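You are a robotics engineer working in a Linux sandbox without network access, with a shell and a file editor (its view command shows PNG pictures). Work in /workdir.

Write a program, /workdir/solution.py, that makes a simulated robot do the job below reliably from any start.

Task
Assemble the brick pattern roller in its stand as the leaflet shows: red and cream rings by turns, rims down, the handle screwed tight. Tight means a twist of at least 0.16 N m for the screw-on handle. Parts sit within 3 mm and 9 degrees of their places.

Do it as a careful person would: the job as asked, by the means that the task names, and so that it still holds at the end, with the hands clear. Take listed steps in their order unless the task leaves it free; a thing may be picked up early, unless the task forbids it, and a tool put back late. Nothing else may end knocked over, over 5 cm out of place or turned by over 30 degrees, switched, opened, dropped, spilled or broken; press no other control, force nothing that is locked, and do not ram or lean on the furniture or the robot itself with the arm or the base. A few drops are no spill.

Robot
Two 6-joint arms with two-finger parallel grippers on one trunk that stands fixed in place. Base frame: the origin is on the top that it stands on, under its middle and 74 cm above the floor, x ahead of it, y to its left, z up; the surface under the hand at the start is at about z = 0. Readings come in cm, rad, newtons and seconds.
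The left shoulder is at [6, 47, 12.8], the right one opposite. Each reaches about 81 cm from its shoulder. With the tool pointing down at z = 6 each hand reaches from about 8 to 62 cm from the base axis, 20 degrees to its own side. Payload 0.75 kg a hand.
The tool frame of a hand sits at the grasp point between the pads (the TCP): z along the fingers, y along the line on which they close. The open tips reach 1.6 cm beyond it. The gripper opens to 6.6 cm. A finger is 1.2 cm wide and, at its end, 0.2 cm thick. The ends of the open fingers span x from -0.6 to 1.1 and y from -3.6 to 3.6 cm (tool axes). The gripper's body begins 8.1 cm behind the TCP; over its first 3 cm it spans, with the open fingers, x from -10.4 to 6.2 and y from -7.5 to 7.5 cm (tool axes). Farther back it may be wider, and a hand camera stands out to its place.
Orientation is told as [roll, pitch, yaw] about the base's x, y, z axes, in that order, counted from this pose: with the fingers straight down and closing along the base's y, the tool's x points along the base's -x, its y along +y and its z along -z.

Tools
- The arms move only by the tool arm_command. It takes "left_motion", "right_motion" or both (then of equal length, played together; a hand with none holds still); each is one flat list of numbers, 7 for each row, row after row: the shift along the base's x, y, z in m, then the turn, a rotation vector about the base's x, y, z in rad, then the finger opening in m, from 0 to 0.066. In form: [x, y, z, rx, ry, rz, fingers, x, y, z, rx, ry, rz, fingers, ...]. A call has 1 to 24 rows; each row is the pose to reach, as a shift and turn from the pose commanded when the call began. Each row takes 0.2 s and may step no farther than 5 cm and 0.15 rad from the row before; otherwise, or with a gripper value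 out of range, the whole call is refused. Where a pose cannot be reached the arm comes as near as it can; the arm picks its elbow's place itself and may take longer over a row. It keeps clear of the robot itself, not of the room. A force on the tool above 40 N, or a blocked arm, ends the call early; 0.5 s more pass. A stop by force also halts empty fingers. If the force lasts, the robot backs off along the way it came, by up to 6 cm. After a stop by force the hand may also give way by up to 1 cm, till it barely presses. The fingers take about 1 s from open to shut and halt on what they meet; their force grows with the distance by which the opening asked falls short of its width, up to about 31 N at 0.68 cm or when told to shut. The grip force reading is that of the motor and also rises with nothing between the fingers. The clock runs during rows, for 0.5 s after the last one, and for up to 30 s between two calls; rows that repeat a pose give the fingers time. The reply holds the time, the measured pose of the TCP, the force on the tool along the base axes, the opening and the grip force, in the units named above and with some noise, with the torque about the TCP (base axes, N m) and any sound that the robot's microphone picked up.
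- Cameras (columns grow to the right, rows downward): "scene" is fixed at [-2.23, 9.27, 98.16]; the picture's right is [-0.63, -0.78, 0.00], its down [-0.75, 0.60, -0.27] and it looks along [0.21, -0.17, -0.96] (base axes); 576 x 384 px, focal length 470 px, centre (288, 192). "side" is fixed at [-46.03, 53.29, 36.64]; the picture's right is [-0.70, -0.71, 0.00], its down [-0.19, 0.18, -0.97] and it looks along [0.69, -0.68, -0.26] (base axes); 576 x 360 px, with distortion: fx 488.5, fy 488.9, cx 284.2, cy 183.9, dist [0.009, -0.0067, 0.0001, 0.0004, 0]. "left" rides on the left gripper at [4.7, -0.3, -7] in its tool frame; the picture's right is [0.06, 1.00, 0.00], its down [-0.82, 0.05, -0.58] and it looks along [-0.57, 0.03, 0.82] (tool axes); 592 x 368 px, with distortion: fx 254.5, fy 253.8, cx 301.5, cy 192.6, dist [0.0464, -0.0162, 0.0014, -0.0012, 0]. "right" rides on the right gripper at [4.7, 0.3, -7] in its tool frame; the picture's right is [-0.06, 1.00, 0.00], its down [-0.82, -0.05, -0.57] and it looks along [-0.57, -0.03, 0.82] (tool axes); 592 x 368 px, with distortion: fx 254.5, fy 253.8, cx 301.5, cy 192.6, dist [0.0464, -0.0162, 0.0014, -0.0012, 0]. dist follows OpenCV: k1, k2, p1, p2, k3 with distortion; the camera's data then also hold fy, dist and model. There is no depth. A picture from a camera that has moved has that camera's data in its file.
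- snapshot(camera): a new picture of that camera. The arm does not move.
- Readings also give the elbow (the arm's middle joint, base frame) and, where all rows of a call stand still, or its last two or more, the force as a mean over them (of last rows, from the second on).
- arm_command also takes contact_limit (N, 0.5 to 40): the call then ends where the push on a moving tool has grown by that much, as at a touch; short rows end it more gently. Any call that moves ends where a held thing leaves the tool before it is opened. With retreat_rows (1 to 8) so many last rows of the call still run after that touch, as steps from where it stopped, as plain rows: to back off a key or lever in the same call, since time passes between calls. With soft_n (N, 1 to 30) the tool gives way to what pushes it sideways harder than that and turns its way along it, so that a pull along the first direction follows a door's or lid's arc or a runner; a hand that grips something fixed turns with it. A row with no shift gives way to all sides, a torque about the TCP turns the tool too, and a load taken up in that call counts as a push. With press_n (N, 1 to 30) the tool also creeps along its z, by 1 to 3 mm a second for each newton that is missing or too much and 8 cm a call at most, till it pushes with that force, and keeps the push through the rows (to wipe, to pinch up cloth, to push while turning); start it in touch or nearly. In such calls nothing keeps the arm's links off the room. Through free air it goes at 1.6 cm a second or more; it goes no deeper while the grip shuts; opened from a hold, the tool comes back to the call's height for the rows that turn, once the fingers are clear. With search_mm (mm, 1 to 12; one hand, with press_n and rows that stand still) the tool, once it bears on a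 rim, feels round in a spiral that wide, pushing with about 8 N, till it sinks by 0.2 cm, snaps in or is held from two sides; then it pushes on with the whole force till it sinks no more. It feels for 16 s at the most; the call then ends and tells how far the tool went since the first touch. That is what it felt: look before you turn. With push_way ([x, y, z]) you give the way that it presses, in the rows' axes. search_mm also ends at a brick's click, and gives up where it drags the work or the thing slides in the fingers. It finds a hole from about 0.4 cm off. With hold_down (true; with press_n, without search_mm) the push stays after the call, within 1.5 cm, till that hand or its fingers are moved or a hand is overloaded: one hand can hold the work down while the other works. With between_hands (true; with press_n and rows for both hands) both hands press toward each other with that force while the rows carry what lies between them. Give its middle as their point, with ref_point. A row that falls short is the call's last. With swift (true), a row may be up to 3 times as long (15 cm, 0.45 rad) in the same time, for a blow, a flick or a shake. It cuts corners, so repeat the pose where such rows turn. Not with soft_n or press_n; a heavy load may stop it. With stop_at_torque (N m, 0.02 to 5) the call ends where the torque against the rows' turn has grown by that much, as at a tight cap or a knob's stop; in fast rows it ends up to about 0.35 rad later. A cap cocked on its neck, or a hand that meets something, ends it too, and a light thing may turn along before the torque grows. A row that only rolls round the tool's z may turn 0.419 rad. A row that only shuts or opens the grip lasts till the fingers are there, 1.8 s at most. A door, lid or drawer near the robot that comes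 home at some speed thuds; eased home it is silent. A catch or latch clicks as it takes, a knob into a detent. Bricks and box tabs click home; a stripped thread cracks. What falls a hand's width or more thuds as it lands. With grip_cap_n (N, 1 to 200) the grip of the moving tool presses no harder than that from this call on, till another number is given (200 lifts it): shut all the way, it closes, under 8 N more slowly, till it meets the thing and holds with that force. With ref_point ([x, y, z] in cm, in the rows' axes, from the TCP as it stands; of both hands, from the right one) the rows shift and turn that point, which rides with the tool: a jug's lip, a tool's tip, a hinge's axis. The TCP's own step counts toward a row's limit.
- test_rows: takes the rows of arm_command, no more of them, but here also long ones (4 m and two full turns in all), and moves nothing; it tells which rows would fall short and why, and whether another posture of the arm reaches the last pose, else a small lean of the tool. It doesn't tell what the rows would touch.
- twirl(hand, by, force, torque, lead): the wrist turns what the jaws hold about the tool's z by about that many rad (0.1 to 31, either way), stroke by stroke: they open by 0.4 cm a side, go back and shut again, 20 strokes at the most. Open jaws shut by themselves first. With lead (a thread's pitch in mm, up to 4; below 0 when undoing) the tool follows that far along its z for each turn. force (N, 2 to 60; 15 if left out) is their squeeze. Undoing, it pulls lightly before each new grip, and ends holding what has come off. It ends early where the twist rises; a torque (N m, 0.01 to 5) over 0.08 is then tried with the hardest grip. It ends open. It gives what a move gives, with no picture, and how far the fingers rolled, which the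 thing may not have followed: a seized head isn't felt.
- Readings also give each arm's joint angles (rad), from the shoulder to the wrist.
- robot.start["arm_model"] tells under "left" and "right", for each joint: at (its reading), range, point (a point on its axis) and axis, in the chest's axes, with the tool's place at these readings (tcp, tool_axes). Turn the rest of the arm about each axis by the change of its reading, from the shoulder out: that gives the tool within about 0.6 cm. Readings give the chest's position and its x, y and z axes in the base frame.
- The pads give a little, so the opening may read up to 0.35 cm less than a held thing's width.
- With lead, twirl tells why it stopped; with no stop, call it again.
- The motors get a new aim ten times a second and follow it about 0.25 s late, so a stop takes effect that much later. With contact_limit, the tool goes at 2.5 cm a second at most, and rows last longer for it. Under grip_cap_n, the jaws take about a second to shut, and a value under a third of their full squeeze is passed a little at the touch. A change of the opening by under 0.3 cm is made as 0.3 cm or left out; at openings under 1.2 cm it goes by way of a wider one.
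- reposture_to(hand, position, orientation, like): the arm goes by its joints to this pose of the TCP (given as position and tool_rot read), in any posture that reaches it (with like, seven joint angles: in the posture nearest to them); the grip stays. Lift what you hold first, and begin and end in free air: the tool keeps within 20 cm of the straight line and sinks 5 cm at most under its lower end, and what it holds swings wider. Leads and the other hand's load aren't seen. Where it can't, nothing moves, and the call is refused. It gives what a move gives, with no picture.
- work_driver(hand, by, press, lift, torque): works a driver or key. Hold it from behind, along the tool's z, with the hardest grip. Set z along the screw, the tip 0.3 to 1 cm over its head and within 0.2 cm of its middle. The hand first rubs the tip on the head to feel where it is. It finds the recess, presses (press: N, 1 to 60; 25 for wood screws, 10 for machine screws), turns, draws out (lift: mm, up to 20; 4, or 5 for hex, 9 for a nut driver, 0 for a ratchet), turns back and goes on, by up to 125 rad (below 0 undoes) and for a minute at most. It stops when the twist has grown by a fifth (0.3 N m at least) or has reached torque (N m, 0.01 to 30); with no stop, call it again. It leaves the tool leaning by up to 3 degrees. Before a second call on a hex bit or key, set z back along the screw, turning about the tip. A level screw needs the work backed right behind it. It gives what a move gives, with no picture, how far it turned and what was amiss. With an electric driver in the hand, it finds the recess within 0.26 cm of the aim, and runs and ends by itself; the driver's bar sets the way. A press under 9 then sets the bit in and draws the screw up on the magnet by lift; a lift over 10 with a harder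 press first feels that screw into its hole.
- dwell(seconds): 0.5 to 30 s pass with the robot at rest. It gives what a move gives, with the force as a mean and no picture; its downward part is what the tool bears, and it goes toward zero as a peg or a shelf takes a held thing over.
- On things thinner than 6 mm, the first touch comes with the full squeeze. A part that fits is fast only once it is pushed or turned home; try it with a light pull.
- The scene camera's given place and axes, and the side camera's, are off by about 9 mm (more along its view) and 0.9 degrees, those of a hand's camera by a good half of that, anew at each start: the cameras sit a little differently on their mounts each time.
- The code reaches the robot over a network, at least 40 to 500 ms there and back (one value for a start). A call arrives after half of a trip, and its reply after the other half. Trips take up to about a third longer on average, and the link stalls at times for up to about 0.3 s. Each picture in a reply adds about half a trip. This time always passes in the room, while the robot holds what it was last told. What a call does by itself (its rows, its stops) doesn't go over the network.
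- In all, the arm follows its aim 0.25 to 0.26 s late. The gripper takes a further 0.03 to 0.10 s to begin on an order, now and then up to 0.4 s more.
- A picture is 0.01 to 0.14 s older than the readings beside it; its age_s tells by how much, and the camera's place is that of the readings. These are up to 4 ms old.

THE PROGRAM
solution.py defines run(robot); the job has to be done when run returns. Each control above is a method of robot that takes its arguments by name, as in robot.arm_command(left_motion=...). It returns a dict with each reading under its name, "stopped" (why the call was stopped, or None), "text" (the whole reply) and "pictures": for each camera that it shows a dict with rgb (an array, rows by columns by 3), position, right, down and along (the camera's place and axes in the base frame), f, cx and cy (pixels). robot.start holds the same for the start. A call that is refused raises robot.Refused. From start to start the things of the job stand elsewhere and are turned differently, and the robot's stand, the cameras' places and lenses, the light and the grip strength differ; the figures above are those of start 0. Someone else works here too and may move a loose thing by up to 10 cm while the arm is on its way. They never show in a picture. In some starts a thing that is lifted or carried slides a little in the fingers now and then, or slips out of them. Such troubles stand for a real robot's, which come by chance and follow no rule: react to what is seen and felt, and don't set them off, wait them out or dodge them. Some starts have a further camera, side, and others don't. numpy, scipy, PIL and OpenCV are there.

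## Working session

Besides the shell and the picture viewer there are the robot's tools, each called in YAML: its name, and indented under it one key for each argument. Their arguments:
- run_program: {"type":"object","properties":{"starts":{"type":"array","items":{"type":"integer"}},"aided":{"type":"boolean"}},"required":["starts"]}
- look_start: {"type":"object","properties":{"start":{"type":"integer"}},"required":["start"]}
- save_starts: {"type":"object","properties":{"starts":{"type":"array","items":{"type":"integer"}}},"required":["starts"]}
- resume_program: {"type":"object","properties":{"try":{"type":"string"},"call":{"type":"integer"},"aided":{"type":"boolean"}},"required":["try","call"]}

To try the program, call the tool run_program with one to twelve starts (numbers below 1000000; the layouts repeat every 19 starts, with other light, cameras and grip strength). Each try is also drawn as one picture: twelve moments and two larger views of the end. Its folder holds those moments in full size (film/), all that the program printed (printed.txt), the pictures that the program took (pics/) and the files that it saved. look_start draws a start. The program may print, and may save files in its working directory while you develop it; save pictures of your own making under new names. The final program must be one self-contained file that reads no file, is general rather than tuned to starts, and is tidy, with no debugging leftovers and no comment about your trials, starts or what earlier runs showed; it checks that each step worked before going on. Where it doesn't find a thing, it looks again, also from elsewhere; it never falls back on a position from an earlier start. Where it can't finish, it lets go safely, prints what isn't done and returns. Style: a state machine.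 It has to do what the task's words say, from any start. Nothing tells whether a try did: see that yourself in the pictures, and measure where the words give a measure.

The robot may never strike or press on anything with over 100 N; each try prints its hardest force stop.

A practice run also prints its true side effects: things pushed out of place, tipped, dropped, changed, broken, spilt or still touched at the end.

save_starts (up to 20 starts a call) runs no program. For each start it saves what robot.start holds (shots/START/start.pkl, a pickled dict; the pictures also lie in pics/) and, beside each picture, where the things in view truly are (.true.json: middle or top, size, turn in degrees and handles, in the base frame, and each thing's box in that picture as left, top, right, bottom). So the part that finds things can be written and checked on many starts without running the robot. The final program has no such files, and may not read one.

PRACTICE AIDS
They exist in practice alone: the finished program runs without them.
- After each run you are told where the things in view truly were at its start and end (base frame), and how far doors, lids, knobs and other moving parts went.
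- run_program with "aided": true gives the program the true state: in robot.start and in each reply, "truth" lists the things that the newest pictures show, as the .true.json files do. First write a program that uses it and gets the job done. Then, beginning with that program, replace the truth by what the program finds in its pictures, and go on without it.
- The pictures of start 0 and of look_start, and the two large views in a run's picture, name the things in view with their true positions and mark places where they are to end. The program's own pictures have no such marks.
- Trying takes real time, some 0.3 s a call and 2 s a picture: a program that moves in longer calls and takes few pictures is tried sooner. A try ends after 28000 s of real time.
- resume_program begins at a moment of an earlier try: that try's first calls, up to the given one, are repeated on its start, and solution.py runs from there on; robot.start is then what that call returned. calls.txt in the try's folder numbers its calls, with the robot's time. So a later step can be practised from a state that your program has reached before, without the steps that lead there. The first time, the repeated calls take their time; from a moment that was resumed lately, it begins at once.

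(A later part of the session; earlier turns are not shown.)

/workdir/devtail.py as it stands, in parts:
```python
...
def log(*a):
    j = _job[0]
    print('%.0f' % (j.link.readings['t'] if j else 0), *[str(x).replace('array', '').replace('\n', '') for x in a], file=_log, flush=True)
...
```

```bash
cd /workdir; cat off.py; cat t17.py; nproc; cat src/arm.py
```

```text
"""offline helpers"""
import sys, pickle, numpy as np, cv2
sys.path.insert(0,'/workdir/src')
from planner import *
from mont import *
np.set_printoptions(precision=3, suppress=True, linewidth=200, legacy='1.25')
def pic(d):
    p=Picture(dict(rgb=d['rgb'],f=d['f'],fy=d['fy'],cx=d['cx'],cy=d['cy'],dist=d['dist'],position=d['pose'][:3,3],along=d['pose'][:3,2],right=d['pose'][:3,0]))
    p.free=np.unpackbits(d['free'])[:p.free.size].reshape(p.free.shape); return p
def fat(o):
    if isinstance(o,dict) and o.get('PIC'): return pic(o)
    if isinstance(o,dict): return {k:fat(v) for k,v in o.items()}
    if isinstance(o,list): return [fat(v) for v in o]
    return o
def get(path): return fat(pickle.load(open(path,'rb')))
KINDS={k.name:k for k in (RED_RING,CREAM_RING,DISC,STAND,AXLE,HANDLE,BOARD,HOLDER,LEAFLET)}
def overlay(p,items,centre=None,half=70,zoom=4,gamma=0.7,dots=True):
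    im=((p.rgb/255)**gamma*255).astype(np.uint8)
    if centre is None: x0=y0=0; w,h=p.size
    else:
        c=p.project(carry(inv(p.pose),[centre]))[0]; x0,y0=int(c[0]-half),int(c[1]-half); w=h=2*half
    M=np.array([[zoom,0,-x0*zoom+(zoom-1)/2],[0,zoom,-y0*zoom+(zoom-1)/2]],float)
    im=cv2.warpAffine(im,M,(int(w*zoom),int(h*zoom)),flags=cv2.INTER_CUBIC)
    for shape,pose,*o in items if dots else []:
        p.drawn=np.zeros((0,2)); edge_terms(p,shape,pose,2,o[0] if o else ())
        for u,v in p.drawn@M[:,:2].T+M[:,2]: cv2.circle(im,(int(round(u)),int(round(v))),1,(0,255,255),-1)
    return im
import glob,json
def truth_things(run):
    T={}
    st=get_start(run)
    for x in st['truth']: T.setdefault(x['name'],[]).append(x)
    return T
def get_start(run): return pickle.load(open(f'runs/{run}/survey.pkl','rb'))['start']
def true_camera(p,marks,reaches=(12,10,8,6,4,3,2,2)):
    for reach in reaches:
        T=[]
        for sh,b in marks:
            e=edge_terms(p,sh,b,reach,()); e[:,:6]=e[:,:6]@adjoint(inv(b)@p.pose); T.append(e)
        T=np.vstack(T); step=np.zeros(6)
        for _ in range(4):
            w=T[:,7]*T[:,8]/(1+(3*(T[:,6]-T[:,:6]@step)/reach)**2)
            I=T[:,:6].T@(T[:,:6]*w[:,None])+np.diag([1,1,1,1e3,1e3,1e3]); step=np.linalg.solve(I,T[:,:6].T@(w*T[:,6]))
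        p.pose=nudge(p.pose,-step)
    return (T[:,7]*T[:,8]*np.exp(-.5*((T[:,6]-T[:,:6]@step)/.8)**2)).sum()/T[:,8].sum(), I
from PIL import Image
class FakeRobot:
    def __init__(s,start): s.start=start
def offline(run):
    """arms, world, views rebuilt from a run's pictures"""
    st=get_start(run); link=Link(FakeRobot(st)); arms=[Arm(link,'left'),Arm(link,'right')]
    for a in arms: a.chain.limits[0,1]=1.33
    def rd(f):
        j=json.load(open(f)); j['rgb']=np.array(Image.open(f[:-4]+'png'))[...,:3]; return Picture(j)
    views=[]
    for a in arms:
        for f in sorted(glob.glob(f'runs/{run}/pics/*_{a.side}.json'))[1:10]:
            p=rd(f); views.append((a,a.chain.posture(p.pose@inv(a.mount),np.array([1,0,1.6,0,1.5,0])),p))
    scene=rd(sorted(glob.glob(f'runs/{run}/pics/*_scene.json'))[1]); scene.near=120
    return arms,World(arms),views,scene
import geom,survey,world,arm,vision
def plog(*a): print(*[str(x).replace('array','').replace('\n','') for x in a])
def verbose():
    for m in list(sys.modules.values()):
        if getattr(m,'__file__','') and '/workdir/src' in (m.__file__ or ''): m.log=plog
def errors(run,things):
    T=sum(truth_things(run).values(),[])
    for t in things:
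        key = {'red ring': 'red pattern', 'cream ring': 'cream pattern', 'axle': 'roller axle'}.get(t.kind.name, t.kind.name)
        c = carry(t.pose, [(0, 0, t.kind.height / 2)])[0]
        m=[x for x in T if key in x['name']]
        if m:
            x=min(m,key=lambda x:norm(x['centre']-c)); e=c-x['centre']
            if 'axle parts' in x['name']: e[2]+=1.5
            yield t.kind.name,e,np.degrees(wrap(yaw_of(t.pose) - np.radians(x['yaw']), QUARTER)),np.degrees(tilt_of(t.pose))-x['tilt']
def calibrated(run):
    arms,W,views,scene=offline(run); A,T,P=pickle.load(open(f'v/cal_{run}.pkl','rb'))
    for a,(o,m) in zip(arms,A): a.offsets,a.mount=o,m
    W.things=[Thing(KINDS[n],p) for n,p in T]
    for (_,_,p),(pose,free) in zip(views,P): p.pose,p.free=pose,free
    return arms,W,[v[2] for v in views],scene
RUNS='014_start206 014_start198 014_start201 014_start191 014_start194 014_start197 014_start203 013_start120 013_start3'.split()
STEPS = [AXLE, DISC] + 3 * [RED_RING, CREAM_RING] + [DISC, HANDLE]
def true_pose(x,kind):
    tilt,yaw=np.radians(x['tilt']),np.radians(x['yaw'])
    if kind is AXLE and x['tilt']>80: R=about_z(yaw+QUARTER)@about_y(tilt)
    elif kind is AXLE and x['tilt']>20: R=about_z(wrap(yaw,QUARTER))@about_y(tilt)
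    else: R=about_z(yaw)
    return frame(np.array(x['centre'])-R[:,2]*kind.height/2,R)
def true_world(s):
    st=load(s); link=Link(FakeRobot(st)); arms=[Arm(link,'left'),Arm(link,'right')]
    for a in arms: a.chain.limits[0,1]=1.33
    W=World(arms); T={}
    for ss in (s,133+s if s<6 else 114+s):
      for f in sorted(glob.glob(f'shots/{ss}/pics/*.true.json')):
        for x in json.load(open(f))['things']:
            if not any(n==x['name'] and norm(np.array(c)-x['centre'])<1 for n,c in T): T[(x['name'],tuple(x['centre']))]=x
    K={'red pattern ring':RED_RING,'cream pattern ring':CREAM_RING,'end disc':DISC,'roller axle':AXLE,'screw-on handle':HANDLE,'roller stand':STAND}
    for x in T.values():
        n=x['name']; yaw=np.radians(x['yaw'])
        if n in K: W.things.append(Thing(K[n],true_pose(x,K[n])))
        elif 'board' in n:
            b=upright(*x['centre'][:2],0,yaw+QUARTER); W.things.append(Thing(BOARD,b))
            if 'axle' in n: W.things.append(Thing(HOLDER,b@HOLDER_ON_BOARD))
        elif 'leaflet' in n: W.things.append(Thing(LEAFLET,upright(x['centre'][0]-1.8-7.6,x['centre'][1],0,yaw+QUARTER)@LEAFLET_ON_TABLE))
    return arms,W
def lean_of(hold): return round(np.degrees(np.arctan2(-hold[0,2],-hold[2,2])))
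def late(run,arms,lo,hi,opening=6.6):
    out=[]
    st=get_start(run); link=Link(FakeRobot(st))
    for a in arms:
        raw=Arm(link,a.side)
        for f in sorted(glob.glob(f'runs/{run}/pics/*_{a.side}.json')):
            if lo<=int(f.split('/')[-1].split('_')[0])<=hi:
                j=json.load(open(f)); j['rgb']=np.array(Image.open(f[:-4]+'png'))[...,:3]; p=Picture(j)
                tool=a.chain.tool(raw.chain.posture(p.pose@inv(raw.mount),np.array([1,0,1.6,0,1.5,0]))+a.offsets)
                p.pose=tool@a.mount
                for hull in Fingers(opening).hulls(): p.block(carry(tool,hull),3)
                out.append(p)
    return out
from off import *
import job
for s in range(int(sys.argv[1]),19,2):
    arms,W=true_world(s); j=job.Job.__new__(job.Job); j.world=W; j.done=0; j.threaded=False; pl=Planner(W); out=[]
    for kind in STEPS:
        plans=[pl.transfer(p,HOLDS[kind],j.routes()) for p in W.all(kind) if p is not getattr(j,'roller',None)]
        p=min(plans,key=lambda p:p.cost); out.append('%s%.1f'%(p.arm.side[0],p.cost))
        if p.cost>12: out[-1]+='(%.1f)'%pl.transfer(p.part,SHIFTING_HOLDS[kind]).cost
        seat=j.seat()[0]; p.part.pose=seat
        if kind is HANDLE: q=pl.strokes(p.part); out.append('turn %s%.1f %.1f'%(q[0].arm.side[0],q[0].cost,q[2]))
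        elif j.done: j.roller.shape=j.roller.shape.joined(p.part.shape,(inv(j.roller.pose)@seat)[2,3]); W.things.remove(p.part)
        else: j.roller=p.part
        j.done+=1
    print(s,np.round(W.one(STAND).pose[:2,3]),' '.join(out),flush=True)
2
from kinds import *
from kinematics import *

OPEN = 6.6
TIP = np.array([0.5, 0.0, 1.6])                              # middle of the fingertips in the tool's frame
# How far each joint's aim has to lead it (rad) against friction and weight, going backward and forward.
LEADS = np.array([(-2.5, 2.5), (-24, -3.0), (-17, -0.5), (-2.0, 6.3), (-4.0, 4.5), (-3.0, 5.0)]) * 1e-3


def burden(posture):
    """The factor on each joint's lead: the shoulder bears more the farther it leans out."""
    return np.array([1, max(0.4, 1 + posture[1]), 1, 1, 1, 1])


class Link:
    """The robot and its newest readings."""

    def __init__(self, robot):
        self.robot, self.readings = robot, robot.start

    def call(self, control, **arguments):
        """Make a move. False if it was refused or cut short."""
        try:
            self.readings = getattr(self.robot, control)(**arguments)
        except self.robot.Refused:
            log('REFUSED', control, _tb.format_exc().split('Refused: ')[-1][:300], str(arguments)[:400])  # DEV
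            return False
        return self.readings["stopped"] is None and "out of reach" not in self.readings["text"]

    def picture(self, camera):
        data = self.robot.snapshot(camera=camera)
        self.shot = data  # DEV
        return Picture(data["pictures"][camera], 120.0 if camera == "scene" else 28.0)


class Fingers:
    """The two fingers at one opening, in the tool's frame."""

    spacing = 0.2
    EDGES = [((1.125, 1.526, -3.1), (0.486, 0.22, 0), 16), ((0.486, 0, 0), (-0.486, 0, 0), 8),
             ((-0.486, 0, 0), (-2.136, 0.457, -4.6), 16)]
    BULK = [(0.49, 0, 0), (0.49, 0.22, 0), (-0.49, 0, 0), (-0.49, 0.22, 0), (1.13, 1.55, -3.1), (-2.14, 0.46, -4.6),
            (1.4, 3.2, -5.2), (1.4, 2.3, -5.2), (-3.0, 0.7, -7.0), (-0.7, 4.0, -7.0)]

    def __init__(self, opening):
        self.sides = [lambda p, s=s: (np.array(p) + (0, opening / 2, 0)) * (1, s, 1) + TIP for s in (1, -1)]
        self.pattern = Pattern(*[line_rows(*[side(p) for p in (a, b)[::way]], 0, 0.15, BLACK, count)
                                 for side, way in zip(self.sides, (1, -1)) for a, b, count in self.EDGES])

    def outline(self, eye):
        rows = self.pattern.rows
        return rows[:, :3], rows[:, 3:6], np.ones(len(rows))

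    def hulls(self):
        return [side(self.BULK) for side in self.sides]


def hand_spheres(opening):
    """Spheres (x, y, z, radius) round the gripper and its camera, in the tool's frame."""
    half = opening / 2
    finger = [(0.2, half + 0.12, 1.25, 0.2), (0.8, half + 0.12, 1.25, 0.2), (0.4, half + 0.3, 0.4, 0.8),
              (0.2, half + 0.7, -1.3, 1.5), (0.0, half + 1.2, -3.8, 2.3), (0.0, half + 1.4, -6.5, 2.5)]
    body = [(0, y, -10, 3.0) for y in (-5.3, -2, 2, 5.3)] + [(4.6, 0, -9.2, 3.3), (-5, 0, -11, 3.2), (-8.2, 0, -11, 3.5),
                                                           (0, 0, -14.5, 4.2), (0, 0, -20, 4.2)]
    return np.array(finger + [(x, -y, z, r) for x, y, z, r in finger] + body)


class Arm:
    """One arm with its camera. Postures and poses are true ones: the readings plus the calibrated offsets."""

    def __init__(self, link, side):
        self.link, self.side, start = link, side, link.readings
        self.chain = Chain(start["arm_model"][side], np.array(start["chest position"]))
        read = frame(start[side + "_position"], Rotation.from_euler("xyz", start[side + "_tool_rot"]).as_matrix() @ DOWNWARD)
        self.mount = inv(read) @ Picture(start["pictures"][side]).pose
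        self.offsets, self.opening, self.load, self.grasp, self.hold = np.zeros(6), OPEN, None, None, None
        self.aim, self.astray, self.leads, self.ways = self.reading, False, LEADS.copy(), np.zeros(6, int)
        self.shunned = []

    @property
    def reading(self):
        return np.array(self.link.readings[self.side + "_joint angles"])[JOINTS]

    @property
    def posture(self):
        return self.reading + self.offsets

    @property
    def tool(self):
        return self.chain.tool(self.posture)

    @property
    def width(self):
        return self.link.readings[self.side + "_gripper_width"]

    @property
    def holding(self):
        """Whether the shut fingers are still as wide as the part that they took."""
        return self.width > self.grasp.width - 0.7

    @property
    def twist(self):
        """The torque on the tool about its own axis (N m)."""
        return float(self.chain.tool(self.reading)[:3, 2] @ self.link.readings[self.side + "_moment"])

    def spheres(self, postures, opening):
        """Middles and radii of spheres round the hand and the forearm, in the base frame."""
        elbow, wrist, tool = self.chain.links(postures)
        hand = hand_spheres(opening)
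        forearm = [(wrist + share * (elbow - wrist))[..., None, :] for share in (0.2, 0.4, 0.7)]
        return np.concatenate([carry(tool, hand[:, :3])] + forearm, -2), np.r_[hand[:, 3], 4.0, 4.0, 4.0]

    def picture(self, hide_fingers=True):
        picture = self.link.picture(self.side)
        picture.pose = self.tool @ self.mount
        for hull in Fingers(self.width).hulls() if hide_fingers else ():
            picture.block(carry(self.tool, hull), 3)
        return picture

    def follow(self, postures, stride=3.0, free=True, **options):
        """Go through the postures, at most stride cm a row, leading each joint by its lag. False if stopped.

        After a free move, what is left of the error goes into the leads for the next moves.
        """
        aims, here, passed = [self.aim], self.posture, self.posture
        for goal in postures:
            moving = np.abs(goal - passed) > 0.002
            self.ways, passed = np.where(moving, goal > passed, self.ways), np.where(moving, goal, passed)
            for posture in np.linspace(here, goal, self.strides(here, goal, stride) + 1)[1:]:
                aim = posture - self.offsets + self.leads[range(6), self.ways] * burden(posture)
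                aims += list(np.linspace(aims[-1], aim, self.strides(aims[-1], aim, 4.0) + 1)[1:])
            here = goal
        for first in range(1, len(aims), 24):
            if not self.send(aims[first:first + 24], **options):
                return False
        log('    miss', self.side, np.round(1000 * (self.posture - here)), 'lead', np.round(1000 * self.leads[range(6), self.ways]))  # DEV
        free = free and len(aims) > 1
        if free and self.astray:
            self.aim, self.astray = self.aim + self.posture - here, False
        elif free:
            self.leads[range(6), self.ways] += 0.7 * (here - self.posture) / burden(here)
            self.leads = np.clip(self.leads, LEADS - 0.018, LEADS + 0.018)
        return True

    def strides(self, start, goal, stride):
        """How many rows it takes between two postures, with at most stride cm or stride / 30 rad a row."""
        line = self.chain.tool(np.linspace(start, goal, 9))
        steps = step_between(line[:-1], line[1:])
        return int(8 * max(norm(steps[:, :3]).max(), 30 * norm(steps[:, 3:]).max()) / stride) + 1

    def rows(self, aims):
        origin, poses = self.chain.tool(self.aim), self.chain.tool(np.array(aims))
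        rows = np.column_stack([(poses[:, :3, 3] - origin[:3, 3]) / 100, rotvec(poses[:, :3, :3] @ origin[:3, :3].T),
                                np.full(len(poses), self.opening / 100)])
        return {self.side + "_motion": rows.ravel().tolist()}

    def send(self, aims, **options):
        done = self.link.call("arm_command", **self.rows(aims), **options)
        return self.arrive(aims[-1], done)

    def arrive(self, aim, done):
        """Keep track of the robot's aim. After a stop it is only roughly known, till a free move shows it."""
        self.aim, self.astray = (aim, self.astray) if done else (self.reading + LEADS.mean(1) * burden(self.reading), True)
        return done

    def find_waist_limit(self):
        """Ask how far the waist may turn toward the trunk before the robot counts it as meeting itself."""
        turns = np.linspace(1.15, 1.61, 24)
        text = self.link.robot.test_rows(**self.rows([np.r_[turn, self.aim[1:]] for turn in turns]))["text"]
        short = re.search(r"fall short: row (\d+)", text)
        self.chain.limits[0, 1] = (turns[max(0, int(short.group(1)) - 2)] if short else turns[-1]) - 0.02
        log('waist limit', self.chain.limits[0, 1], text[:200])  # DEV

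    def swing(self, posture):
        """Have the robot take the arm to a posture by a way of its own, after which its aim is known."""
        aim = posture - self.offsets + LEADS.mean(1) * burden(posture)
        pose = self.chain.tool(aim)
        done = self.link.call("reposture_to", hand=self.side, position=pose[:3, 3].tolist(), like=np.insert(aim, 2, 0).tolist(),
                              orientation=Rotation.from_matrix(pose[:3, :3] @ DOWNWARD).as_euler("xyz").tolist())
        self.astray &= not done
        return self.arrive(aim, done)

    def line(self, goal, start=None):
        """Postures along the straight line to a pose of the tool."""
        postures = [self.posture if start is None else start]
        pose = self.chain.tool(postures[0])
        step = step_between(pose, goal)
        count = int(max(norm(step[:3]) / 1.5, norm(step[3:]) / 0.1)) + 1
        for k in range(count):
            postures.append(self.chain.posture(nudge(pose, step * (k + 1) / count), postures[-1]))
        return postures[1:]

    def slide(self, goal, **options):
        return self.follow(self.line(goal), **options)

    def settle(self, goal, tolerance, start=None):
        """Bring the tool to a pose, within a tolerance (cm) if it can. Each correction takes a run-up in all
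        joints, so that none sticks: from a start pose, or else from above. False if stopped."""
        done = self.slide(goal)
        posture = self.chain.posture(goal, self.posture)
        run_up = self.chain.posture(raised(goal, 1.0) if start is None else start, posture) - posture
        run_up = posture + np.copysign(np.maximum(np.abs(run_up), 0.012), run_up)
        for _ in range(3):
            miss = step_between(goal, self.tool)
            log('  settle', _, miss)  # DEV
            if not done or (norm(miss[:3]) < tolerance and norm(miss[3:]) < tolerance / 8):
                break
            done = self.follow([run_up]) and self.follow([posture, posture])
        else: log('  settle end', step_between(goal, self.tool))  # DEV
        return done

    def back_off(self, distance):
        return self.slide(self.tool @ frame(-distance * UP))

    def square_up(self):
        """A square part on which the fingers have closed down to its width lies flat between them."""
        if self.grasp.square and self.width < self.grasp.width + 0.02:
            self.hold = self.hold @ upright(0, 0, 0, wrap(np.arctan2(self.hold[1, 1], self.hold[1, 0]), QUARTER))

    def grip(self, opening):
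        """Open or shut the fingers and wait until they are at rest."""
        self.opening = opening
        for _ in range(4):
            before = self.width
            self.send([self.aim])
            if abs(self.width - opening) < 0.1 or (_ and abs(self.width - before) < 0.04):
                break
```

```bash
cd /workdir; cat > t20.py <<'E'
import glob,re,numpy as np
W=[]
for f in sorted(glob.glob('runs/03[0-8]_*/log.txt')+glob.glob('runs/02[89]_*/log.txt')):
    kind=None
    for l in open(f):
        m=re.match(r'\d+ plan (red ring|cream ring|end disc|axle|handle) \S+ \w+ lean (\d+)',l)
        if m: kind,lean=m.group(1),int(m.group(2))
        m=re.match(r'\d+ gripped ([\d.]+)',l)
        if m and kind and 'ring' in kind: W.append((float(m.group(1)),lean,f))
w=np.array([x[0] for x in W]); print(len(w)); 
for v,c in zip(*np.unique(np.round(w,2),return_counts=True)): print(v,c,end=' | ')
E
python t20.py
```

```text
238
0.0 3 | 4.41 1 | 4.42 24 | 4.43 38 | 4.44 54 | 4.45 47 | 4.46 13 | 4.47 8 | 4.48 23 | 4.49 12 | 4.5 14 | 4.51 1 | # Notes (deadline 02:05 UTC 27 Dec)
```

View /workdir/runs/038_start2002/o003_hand.jpg

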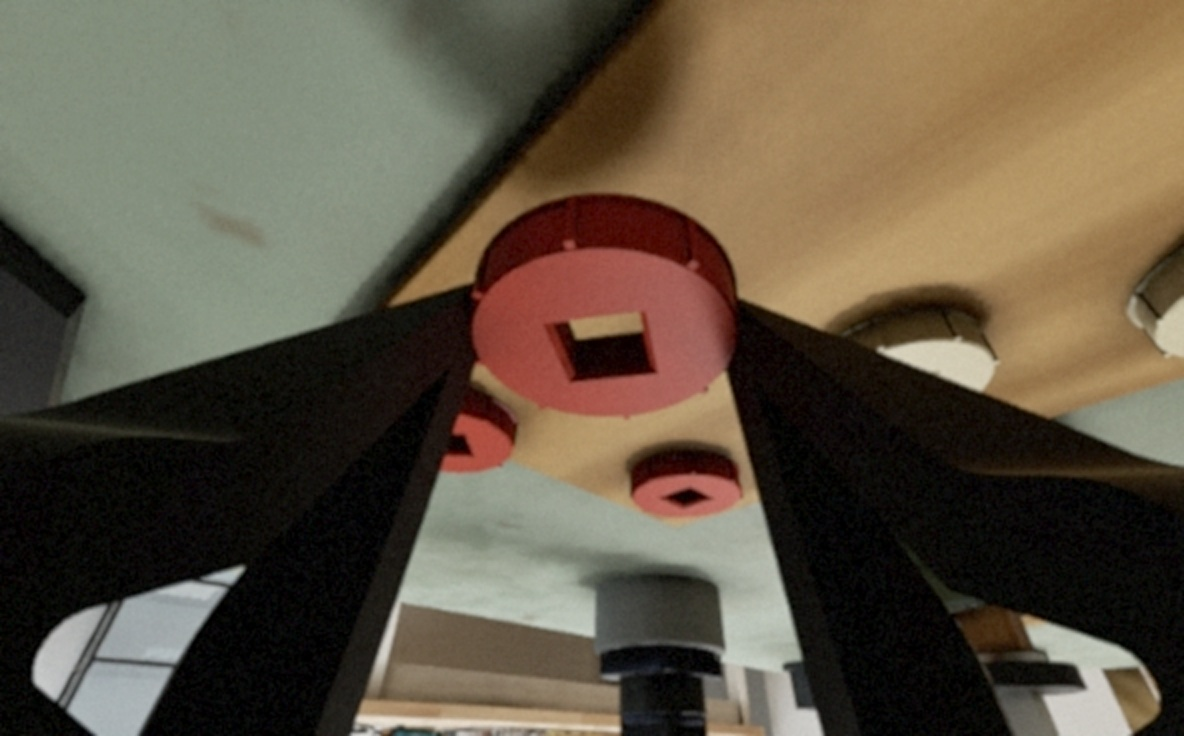

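```bash
cd /workdir; cat src/geom.py | sed -n 1,124p; cat src/kinematics.py; cat ed.py
```

```text
import itertools
import re
from collections import namedtuple

import cv2
import numpy as np
from scipy.optimize import least_squares
from scipy.spatial.transform import Rotation

UP = np.array([0.0, 0.0, 1.0])
DOWNWARD = np.diag([-1.0, 1.0, -1.0])
QUARTER = np.pi / 2


def rot(vector):
    """Rotation matrix of a rotation vector (or a stack of them)."""
    return Rotation.from_rotvec(np.array(vector, float)).as_matrix()


def about(axis, angle):
    """Rotation (or a stack of them) about the x, y or z axis, given as 0, 1 or 2."""
    matrix, i, j = np.tile(np.eye(3), np.shape(angle) + (1, 1)), (axis + 1) % 3, (axis + 2) % 3
    matrix[..., i, i] = matrix[..., j, j] = np.cos(angle)
    matrix[..., j, i], matrix[..., i, j] = np.sin(angle), -np.sin(angle)
    return matrix


def about_y(angle):
    return about(1, angle)


def about_z(angle):
    return about(2, angle)


def combinations(*values):
    """One flat array for each list of values, which together run through all their combinations."""
    return [v.ravel() for v in np.meshgrid(*values, indexing="ij")]


def rotvec(matrix):
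    """Rotation vector of a rotation matrix."""
    return Rotation.from_matrix(matrix[..., :3, :3]).as_rotvec()


def log(*a): pass  # DEV


def frame(position=(0, 0, 0), rotation=None):
    """A 4 x 4 pose (or a stack of them) from a position (cm) and a rotation matrix."""
    pose = np.tile(np.eye(4), np.shape(position)[:-1] + (1, 1))
    pose[..., :3, 3] = position
    if rotation is not None:
        pose[..., :3, :3] = rotation[..., :3, :3]
    return pose


def upright(x, y, z, yaw):
    return frame(np.stack(np.broadcast_arrays(x, y, z, yaw)[:3], -1), about_z(yaw))


def raised(pose, height):
    return frame((0, 0, height)) @ pose


def inv(pose):
    return np.linalg.inv(pose)


def carry(pose, points):
    return np.asarray(points, float) @ np.swapaxes(pose[..., :3, :3], -1, -2) + pose[..., None, :3, 3]


def nudge(pose, step):
    """The pose, shifted by step[:3] and turned by step[3:] in its own axes."""
    return pose @ frame(step[..., :3], rot(step[..., 3:]))


def step_between(a, b):
    """The step that nudges pose a into pose b."""
    d = inv(a) @ b
    return np.concatenate([d[..., :3, 3], rotvec(d)], -1)


def unit(vector):
    return np.asarray(vector, float) / (np.linalg.norm(vector) + 1e-12)


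def skew(v):
    return np.array([[0, -v[2], v[1]], [v[2], 0, -v[0]], [-v[1], v[0], 0]])


def adjoint(pose):
    """Maps a step of a frame, placed at pose in a parent, to the same motion as a step of the parent."""
    r = pose[:3, :3]
    return np.block([[r, skew(pose[:3, 3]) @ r], [np.zeros((3, 3)), r]])


def norm(vectors):
    return np.linalg.norm(vectors, axis=-1)


def apart(a, b):
    """Distance between the origins of two poses."""
    return norm(a[..., :3, 3] - b[..., :3, 3])


def wrap(angle, period=2 * np.pi):
    return (angle + period / 2) % period - period / 2


def yaw_of(pose):
    return np.arctan2(pose[1, 0] - pose[0, 1], pose[0, 0] + pose[1, 1])


def tilt_of(pose):
    return np.arccos(np.clip(pose[2, 2], -1, 1))


def axes_from(z, x):
    """Rotation with the given z axis and an x axis as near to x as can be."""
    z = unit(z)
    y = unit(np.cross(z, x))
    return np.column_stack([np.cross(y, z), y, z])
from geom import *

JOINTS = [0, 1, 3, 4, 5, 6]


class Chain:
    """An arm's waist, shoulder, elbow and three wrist joints. Works on one posture or on many at once."""

    def __init__(self, model, chest):
        points, tcp = np.array(model["point"])[JOINTS], np.array(model["tcp"])
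        axes, at = np.array(model["axis"])[JOINTS], np.array(model["at"])[JOINTS]
        self.limits = np.array(model["range"])[JOINTS] + (0.08, -0.08)
        self.limits[4, 0] = 0.15    # the wrist never passes through straight
        self.sense = np.sign(axes[0, 2])
        self.shoulder = points[1] + chest
        self.upper = (points[2] - points[1]) @ about_z(self.sense * at[0]) @ about_y(at[1])
        self.fore, self.hand = np.linalg.norm(points[4] - points[2]), np.linalg.norm(tcp - points[4])

    def links(self, q):
        """The elbow, the wrist and the tool's pose."""
        waist = about_z(self.sense * q[..., 0])
        elbow = self.shoulder + waist @ about_y(q[..., 1]) @ self.upper
        fore = waist @ about_y(q[..., 1] + q[..., 2])
        wrist = elbow + self.fore * fore[..., 2]
        axes = fore @ about_z(self.sense * q[..., 3]) @ about_y(q[..., 4]) @ about_z(self.sense * q[..., 5])
        return elbow, wrist, frame(wrist + self.hand * axes[..., 2], axes)

    def tool(self, q):
        return self.links(q)[2]

    def solve(self, pose):
        """The posture that reaches a pose with the wrist bent forward, and the room left in the arm's reach."""
        to_wrist = pose[..., :3, 3] - self.hand * pose[..., :3, 2] - self.shoulder
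        heading = np.arctan2(to_wrist[..., 1], to_wrist[..., 0])
        distance, upper = np.linalg.norm(to_wrist, axis=-1), np.linalg.norm(self.upper)
        bend = np.arccos(np.clip((distance ** 2 - upper ** 2 - self.fore ** 2) / (2 * upper * self.fore), -1, 1))
        lean = np.arccos(to_wrist[..., 2] / distance) - np.arctan2(self.fore * np.sin(bend),
                                                                    upper + self.fore * np.cos(bend))
        crank = np.arctan2(self.upper[0], self.upper[2])
        rest = np.swapaxes(about_z(heading) @ about_y(lean + bend), -1, -2) @ pose[..., :3, :3]
        first, last = np.arctan2(rest[..., 1, 2], rest[..., 0, 2]), np.arctan2(rest[..., 2, 1], -rest[..., 2, 0])
        joints = [self.sense * heading, lean - crank, bend + crank,
                  self.sense * first, np.arccos(np.clip(rest[..., 2, 2], -1, 1)), self.sense * last]
        return np.stack(joints, -1), upper + self.fore - distance

    def posture(self, pose, like):
        """The posture for one pose that is nearest to another."""
        return like + wrap(self.solve(pose)[0] - like)

    def slack(self, q):
        """How far (rad) the posture is from the nearest end of a joint's usable range."""
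        return np.minimum(q - self.limits[:, 0], self.limits[:, 1] - q).min(-1)
def sub(path,a,b,count=1):
    path='/workdir/'+path
    s=open(path).read(); assert a in s,(path,a); open(path,'w').write(s.replace(a,b,count))
def between(path,a,b,new):
    """replace from the start of a up to (not including) b; b=None: to the end"""
    path='/workdir/'+path
    s=open(path).read(); i=s.index(a); j=s.index(b,i) if b else len(s); open(path,'w').write(s[:i]+new+s[j:])
```

```bash
cd /workdir; cat src/vision.py; cat src/shapes.py
```

```text
from shapes import *

WOOD, RED, CREAM, GREEN, BLACK, STEEL, WHITE = range(7)
CHANCE = np.random.default_rng(0)


def ramp(value, low, high):
    return np.clip((value - low) / (high - low), 0, 1)


class Picture:
    """A camera picture with its pose in the base frame.

    In a search, things count in full up to near cm from the camera, and less beyond.
    """

    def __init__(self, data, near=28.0):
        self.data, self.near, rgb = data, near, data["rgb"].astype(np.float32)
        self.rgb = data["rgb"]  # DEV
        self.size = np.array(rgb.shape[1::-1])
        self.focal, self.centre = np.array([data["f"], data.get("fy", data["f"])]), np.array([data["cx"], data["cy"]])
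        self.distortion = data.get("dist", np.zeros(5))
        self.pose = frame(data["position"], axes_from(data["along"], data["right"]))
        self.tone = cv2.GaussianBlur((rgb / 255) ** 0.7, (0, 0), 0.7)
        self.grain = max(0.003, np.median(np.linalg.norm(self.tone[:, 2:] - self.tone[:, :-2], axis=2)) * 0.6)
        self.free = np.pad(np.ones(np.array(rgb.shape[:2]) - 8, np.uint8), 4)
        red, green, blue = np.moveaxis(np.log(cv2.GaussianBlur(rgb, (0, 0), 0.9) + 6), 2, 0)
        redness, warmth = red - green, red - blue
        self.redness = redness.astype(np.float16)
        light = np.maximum(red, green) - np.percentile(green, 85)
        self.colours = (255 * np.stack([
            ramp(warmth, 0.4, 0.55) * ramp(redness, 0.9, 0.7) * ramp(redness, 0.0, 0.1),
            ramp(redness, 0.6, 0.9),
            ramp(light, -0.8, -0.4) * ramp(warmth, 0.65, 0.5) * ramp(warmth, 0.0, 0.1),
            ramp(green - blue, 0.08, 0.17) * ramp(redness, 0.12, 0.03) * ramp(light, -0.25, -0.55),
            ramp(light, -0.7, -1.1) * ramp(np.abs(warmth), 0.55, 0.35) * ramp(2 * green - red - blue, 0.4, 0.25),
            ramp(np.abs(warmth), 1.0, 0.4) * ramp(light, -2.0, -1.6),
            ramp(light, -0.8, -0.4) * ramp(np.abs(warmth), 0.4, 0.25) * ramp(redness, -0.1, -0.03)], -1)).astype(np.uint8)

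    def suits(self, index, colour):
        """How well (0 to 1) some pixels suit a colour."""
        return self.colours[index + (colour,)] / 255

    def project(self, points):
        """Pixels of points given in the camera's frame."""
        depth = np.maximum(points[..., 2], 1e-3)
        x, y = np.clip(points[..., 0] / depth, -1.7, 1.7), np.clip(points[..., 1] / depth, -1.7, 1.7)
        k1, k2, p1, p2, k3 = self.distortion
        r = x * x + y * y
        gain = 1 + r * (k1 + r * (k2 + r * k3)) + 2 * (p1 * y + p2 * x)
        return np.stack([x * gain + p2 * r, y * gain + p1 * r], -1) * self.focal + self.centre

    def index(self, pixels):
        column, row = np.moveaxis(np.clip(pixels + 0.5, 0, self.size - 1).astype(int), -1, 0)
        return row, column

    def block(self, points, margin):
        """Leave out the pixels behind the hull of some points of the base frame."""
        hull = cv2.convexHull(self.project(carry(inv(self.pose), points)).round().astype(np.int32))
        cv2.fillConvexPoly(self.free, hull, 0)
        cv2.polylines(self.free, [hull], True, 0, 2 * margin + 1)

    def nearest_edges(self, pixels, normals, reach):
        """How far along each normal the likeliest edge lies (px), and how clear it is (0 to 1)."""
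        offsets = np.arange(-reach - 1, reach + 1.01, 0.5)
        line = pixels[:, None] + offsets[None, :, None] * normals[:, None]
        beside = (normals[:, ::-1] * (-1, 1))[:, None]
        profile = sum(cv2.remap(self.tone, (line + k * beside).astype(np.float32), None, cv2.INTER_LINEAR,
                                borderMode=cv2.BORDER_REPLICATE) for k in (-1, 0, 1)) / 3
        slope = np.linalg.norm(profile[:, 2:] - profile[:, :-2], axis=2)
        inner, offsets = slope[:, 1:-1], offsets[2:-2]
        peaks = (inner >= slope[:, :-2]) & (inner > slope[:, 2:])
        merit = peaks * inner / (inner + 4 * self.grain) * np.exp(-0.5 * (offsets / (0.6 * reach)) ** 2)
        best, rows = merit.argmax(1), np.arange(len(pixels))
        before, top, after = (slope[rows, best + k] for k in range(3))
        shift = 0.25 * (before - after) / np.minimum(before - 2 * top + after, -1e-9)
        clear = (merit[rows, best] > 0) * top ** 2 / (top ** 2 + (3 * self.grain) ** 2)
        return offsets[best] + np.clip(shift, -0.25, 0.25), clear


class Pattern:
    """A rough outline for searching: spots where a colour on the inside meets something else on the outside.

    A row holds a point, the outline's direction there, how far the outline bulges out from the point, how
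    deep the colour goes in, and the colour.
    """

    def __init__(self, *rows):
        self.rows = np.vstack(rows)

    def placed(self, pose):
        return np.hstack([carry(pose, self.rows[:, :3]), self.rows[:, 3:6] @ pose[:3, :3].T, self.rows[:, 6:]])

    def score(self, pictures, poses, gap, others=()):
        """How well (0 to 1) the pictures show the pattern at each pose, sampled gap cm to both sides of it."""
        bulge, depth, colour = self.rows[:, 6:7], self.rows[:, 7:8], self.rows[:, 8].astype(int)
        total, count = np.full(len(poses), 0.05), np.full(len(poses), 0.2)
        for picture in pictures:
            for start in range(0, len(poses), 2000):
                part = slice(start, start + 2000)
                local = inv(picture.pose) @ poses[part]
                turn = np.swapaxes(local[:, :3, :3], 1, 2)
                points = self.rows[:, :3] @ turn + local[:, None, :3, 3]
                outward = np.cross(points, self.rows[:, 3:6] @ turn)
                outward /= np.linalg.norm(outward, axis=2, keepdims=True)
                inside = picture.index(picture.project(points + outward * (bulge - np.minimum(gap, depth))))
                outside = picture.index(picture.project(points + outward * (bulge + gap)))
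                seen = picture.free[inside] & picture.free[outside]
                for other, place in others:
                    to_other = inv(place) @ picture.pose
                    seen &= ~other.hides(carry(to_other, points.reshape(-1, 3)), to_other[:3, 3]).reshape(seen.shape)
                contrast = np.where(colour == WOOD, np.maximum(picture.redness[inside] - picture.redness[outside], 0) ** 2,
                                    ((picture.tone[inside] - picture.tone[outside]) ** 2).sum(2))
                weight = (picture.near / np.maximum(picture.near, norm(local[:, :3, 3]))) ** 2
                total[part] += weight * (seen * np.sqrt(picture.suits(inside, colour) * contrast / (contrast + 0.012))).mean(1)
                count[part] += weight * seen.mean(1)
        return (total / count) ** 2

    def polish(self, pictures, pose, spread, gaps, tries=300):
        """The best pose near a guess, by drawing ever closer round the best of many tries; with its score."""
        middle, scatter = np.zeros(6), np.diag(np.square(spread))
        for gap in gaps:
            steps = CHANCE.multivariate_normal(middle, scatter, tries)
            scores = self.score(pictures, nudge(pose, steps), gap)
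            best = steps[np.argsort(-scores)[:max(12, tries // 25)]]
            middle, scatter = best.mean(0), np.cov(best.T) + 0.1 * scatter
        pose = nudge(pose, middle)
        return pose, self.score(pictures, pose[None], gaps[-1])[0]


def loop_rows(radius, z, bulge, depth, colour, count, way=1):
    angle = np.linspace(0, 2 * np.pi, count, endpoint=False)
    return [(radius * c, radius * s, z, -way * s, way * c, 0, bulge, depth, colour)
            for c, s in zip(np.cos(angle), np.sin(angle))]


def line_rows(a, b, bulge, depth, colour, count):
    a, b = np.array(a, float), np.array(b, float)
    return [(*(a + (b - a) * (k + 0.5) / count), *unit(b - a), bulge, depth, colour) for k in range(count)]


def rod_rows(z0, z1, half, colour, count):
    return sum((line_rows((0, 0, a), (0, 0, b), half, 0.8 * half, colour, count) for a, b in ((z0, z1), (z1, z0))), [])


def plate_rows(half_x, half_y, z, bulge, depth, colour, count):
    corners = [(half_x, -half_y, z), (half_x, half_y, z), (-half_x, half_y, z), (-half_x, -half_y, z)]
    return sum((line_rows(corners[k - 1], corners[k], bulge, depth, colour, count) for k in range(4)), [])


def edge_terms(picture, shape, pose, reach, others):
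    """For a shape's visible edges: how a step of its pose moves them (px), how far off they are, how clear
    they are and how much they count."""
    local = inv(picture.pose) @ pose
    points, tangents, weights = shape.outline(inv(local)[:3, 3])
    near = carry(local, points)
    pixels = picture.project(near)
    seen = (picture.free[picture.index(pixels)] > 0) & (near[:, 2] > 2)
    for other, place in others:
        seen &= ~other.hides(carry(inv(place) @ pose, points), (inv(place) @ picture.pose)[:3, 3], 0.08)
    if not seen.any():
        return np.zeros((0, 9))
    points, tangents, weights, near, pixels = (a[seen] for a in (points, tangents, weights, near, pixels))
    slopes = np.stack([picture.project(near + 1e-3 * axis) - pixels for axis in local[:3, :3].T], -1) / 1e-3
    along = (slopes @ tangents[..., None])[..., 0]
    length = np.linalg.norm(along, axis=1) + 1e-9
    normals = along[:, ::-1] * (1, -1) / length[:, None]
    offsets, clear = picture.nearest_edges(pixels, normals, reach)
    pull = (normals[:, None] @ slopes)[:, 0]
    picture.drawn = pixels  # DEV
    return np.column_stack([pull, np.cross(points, pull), offsets, clear,
                            weights * np.minimum(1, length * shape.spacing / 3)])


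def fit(pictures, shape, guess, spread, others=(), reaches=(6, 4, 3, 2, 2), start=None):
    """Pull a shape's edges onto those in the pictures, from a guess that is good to about spread (cm, rad).

    Gives the pose, the share of its edges that the pictures bear out, and its information matrix.
    """
    pose, prior = guess if start is None else start, np.diag(1 / np.square(spread))
    for reach in reaches:
        terms = np.vstack([edge_terms(picture, shape, pose, reach, others) for picture in pictures])
        pull, offsets, clear, weights = terms[:, :6], terms[:, 6], terms[:, 7], terms[:, 8]
        step, back = np.zeros(6), step_between(pose, guess)
        for _ in range(4):
            trust = weights * clear / (1 + (3 * (offsets - pull @ step) / reach) ** 2)
            information = pull.T @ (pull * trust[:, None]) + prior
            step = np.linalg.solve(information, pull.T @ (trust * offsets) + prior @ back)
        pose = nudge(pose, step)
    borne = weights * clear * np.exp(-0.5 * ((offsets - pull @ step) / 0.8) ** 2)
    return pose, borne.sum() / (weights.sum() + 3), information


def best_fit(pictures, shape, guess, spread, others=(), tries=16):
    """Like fit, but from many starts round the guess and then round the best pose so far."""
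    best = fit(pictures, shape, guess, spread, others)
    for k in range(tries):
        start = nudge(guess if k < tries / 2 else best[0], CHANCE.normal(size=6) * spread * (1 if k < tries / 2 else 0.5))
        found = fit(pictures, shape, guess, spread, others, (8, 5, 3, 2), start)
        best = max(best, found, key=lambda item: item[1] - 0.004 * np.sum((step_between(guess, item[0]) / spread) ** 2))
    return fit(pictures, shape, guess, spread, others, (3, 2, 2), best[0])


def seek(pictures, shape, guess, spread, others=()):
    """Like best_fit, and if that finds little, once more and farther out."""
    near = best_fit(pictures, shape, guess, spread, others, 10)
    if near[1] > 0.55:
        return near
    far = best_fit(pictures, shape, guess, 3 * spread, others, 30)
    return far if far[1] > near[1] + 0.1 else near
from geom import *

SQUARE, ROUND = "square", "round"


class Shape:
    """The edges of a part that is built of square and round pieces along its z axis.

    A piece is (kind, profile); a profile runs through (half width, z) points with the material on its
    left: outward along the bottom, up the side, inward along the top and down into a hole. A third
    number gives the weight of the edge at that point. bore is the half width of a square hole to look into.
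    """

    def __init__(self, pieces, spacing=0.2, aspect=1.0, bore=0.0):
        self.pieces, self.spacing, self.rows, self.cylinders, self.solids = pieces, spacing, [], [], []
        self.stretch, self.bore = np.array([aspect, 1.0, 1.0]), bore
        for kind, profile in pieces:
            self._add_piece(kind, [(p + (1.0,))[:3] for p in profile])
        rows = np.vstack(self.rows)
        self.points, self.tangents = rows[:, :3] * self.stretch, rows[:, 3:6]
        self.normals, self.weights = (rows[:, 6:9], rows[:, 9:12]), rows[:, 12]
        self.low, self.high = self.points.min(0), self.points.max(0)

    def joined(self, other, height):
        """This shape together with another that sits at a height on the same axis."""
        return Shape(self.pieces + [(kind, [(p[0], p[1] + height) + p[2:] for p in profile]) for kind, profile in other.pieces])

    def _add_piece(self, kind, profile):
        normals = [unit((b[1] - a[1], a[0] - b[0])) for a, b in zip(profile, profile[1:])]
        for (half, z, weight), before, after in zip(profile[1:], normals, normals[1:] + normals[-1:]):
            if half > 0 and weight > 0:
                self._add_rim(kind, half, z, before, after, weight)
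        for a, b, normal in zip(profile, profile[1:], normals):
            if b[1] <= a[1]:
                continue
            self.solids.append((kind, min(a[0], b[0]) - 0.03, a[1] + 0.02, b[1] - 0.02))
            if kind == ROUND:
                self.cylinders.append((a[0], b[0], a[1], b[1]))
                continue
            for turn in (rot((0, 0, k * np.pi / 2)) for k in range(4)):
                ends = [turn @ (p[0], p[0], p[1]) for p in (a, b)]
                self._add_line(*ends, turn @ (normal[0], 0, normal[1]), turn @ (0, normal[0], normal[1]), 1.0)

    def _add_rim(self, kind, half, z, before, after, weight):
        if kind == SQUARE:
            for turn in (rot((0, 0, k * np.pi / 2)) for k in range(4)):
                self._add_line(turn @ (half, -half, z), turn @ (half, half, z),
                               turn @ (before[0], 0, before[1]), turn @ (after[0], 0, after[1]), weight)
            return
        angles = np.linspace(0, 2 * np.pi, max(12, int(2 * np.pi * half / self.spacing)), endpoint=False)
        c, s, one = np.cos(angles), np.sin(angles), np.ones_like(angles)
        self.rows.append(np.column_stack([
            half * c, half * s, z * one, -s, c, 0 * one, before[0] * c, before[0] * s, before[1] * one,
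            after[0] * c, after[0] * s, after[1] * one, weight * one]))

    def _add_line(self, a, b, first, second, weight):
        count = int(np.linalg.norm(b - a) / self.spacing)
        if count:
            share = ((np.arange(count) + 0.75) / (count + 0.5))[:, None]
            rest = np.tile(np.r_[unit(b - a), first, second, weight], (count, 1))
            self.rows.append(np.hstack([a + share * (b - a), rest]))

    def hides(self, points, eye, margin=0.0):
        """Which of the points (in the shape's frame) the shape covers, seen from eye."""
        points = points / self.stretch
        rays = eye / self.stretch - points
        rays[np.abs(rays) < 1e-9] = 1e-9
        hidden = np.zeros(len(points), bool)
        in_bore = (np.abs(points[:, :2]).max(1) < self.bore) * ((np.sign(rays) * self.bore - points) / rays)[:, :2].min(1)
        for kind, half, z0, z1 in self.solids:
            half += margin
            cuts = (np.array([[z0 - margin], [z1 + margin]]) - points[:, 2]) / rays[:, 2]
            near, far = np.maximum(cuts.min(0), in_bore), np.minimum(cuts.max(0), 1)
            if kind == SQUARE:
                for k in (0, 1):
                    cuts = (np.array([[-half], [half]]) - points[:, k]) / rays[:, k]
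                    near, far = np.maximum(near, cuts.min(0)), np.minimum(far, cuts.max(0))
            else:
                a = (rays[:, :2] ** 2).sum(1)
                middle = -(rays[:, :2] * points[:, :2]).sum(1) / a
                room = middle ** 2 - ((points[:, :2] ** 2).sum(1) - half ** 2) / a
                reach = np.sqrt(np.maximum(room, 0))
                near, far = np.maximum(near, middle - reach), np.minimum(far, middle + reach)
            hidden |= far > near + 1e-6
        return hidden

    def distance(self, points):
        """How far each point (in the shape's frame) lies outside the shape."""
        result = np.full(points.shape[:-1], np.inf)
        x, y, z = np.abs(points[..., 0]), np.abs(points[..., 1]), points[..., 2]
        for kind, half, z0, z1 in self.solids:
            gaps = [x - half * self.stretch[0], y - half] if kind == SQUARE else [np.hypot(x, y) - half]
            gaps = np.array(gaps + [np.maximum(z0 - z, z - z1)])
            result = np.minimum(result, np.linalg.norm(np.maximum(gaps, 0), axis=0) + np.minimum(gaps.max(0), 0))
        return result

    def outline(self, eye):
        """Points, tangents and weights of the edges that show from eye (in the shape's frame)."""
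        rays = eye - self.points
        rays /= np.linalg.norm(rays, axis=1)[:, None]
        facing = np.maximum(*((rays * n).sum(1) for n in self.normals)) > 0.05
        points, tangents, weights = [self.points[facing]], [self.tangents[facing]], [self.weights[facing]]
        distance, bearing = np.hypot(eye[0], eye[1]), np.arctan2(eye[1], eye[0])
        for r0, r1, z0, z1 in self.cylinders:
            count = int((z1 - z0) / self.spacing)
            if not count or distance < 1.3 * max(r0, r1):
                continue
            share = (np.arange(count) + 0.5) / count
            radius = r0 + share * (r1 - r0)
            for side in (-1, 1):
                angle = bearing + side * np.arccos(r0 / distance)
                points.append(np.column_stack([radius * np.cos(angle), radius * np.sin(angle),
                                               z0 + share * (z1 - z0)]))
                tangents.append(np.tile(UP, (count, 1)))
                weights.append(np.ones(count))
        points, tangents, weights = np.vstack(points), np.vstack(tangents), np.concatenate(weights)
        seen = ~self.hides(points, eye)
        return points[seen], tangents[seen], weights[seen]
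```

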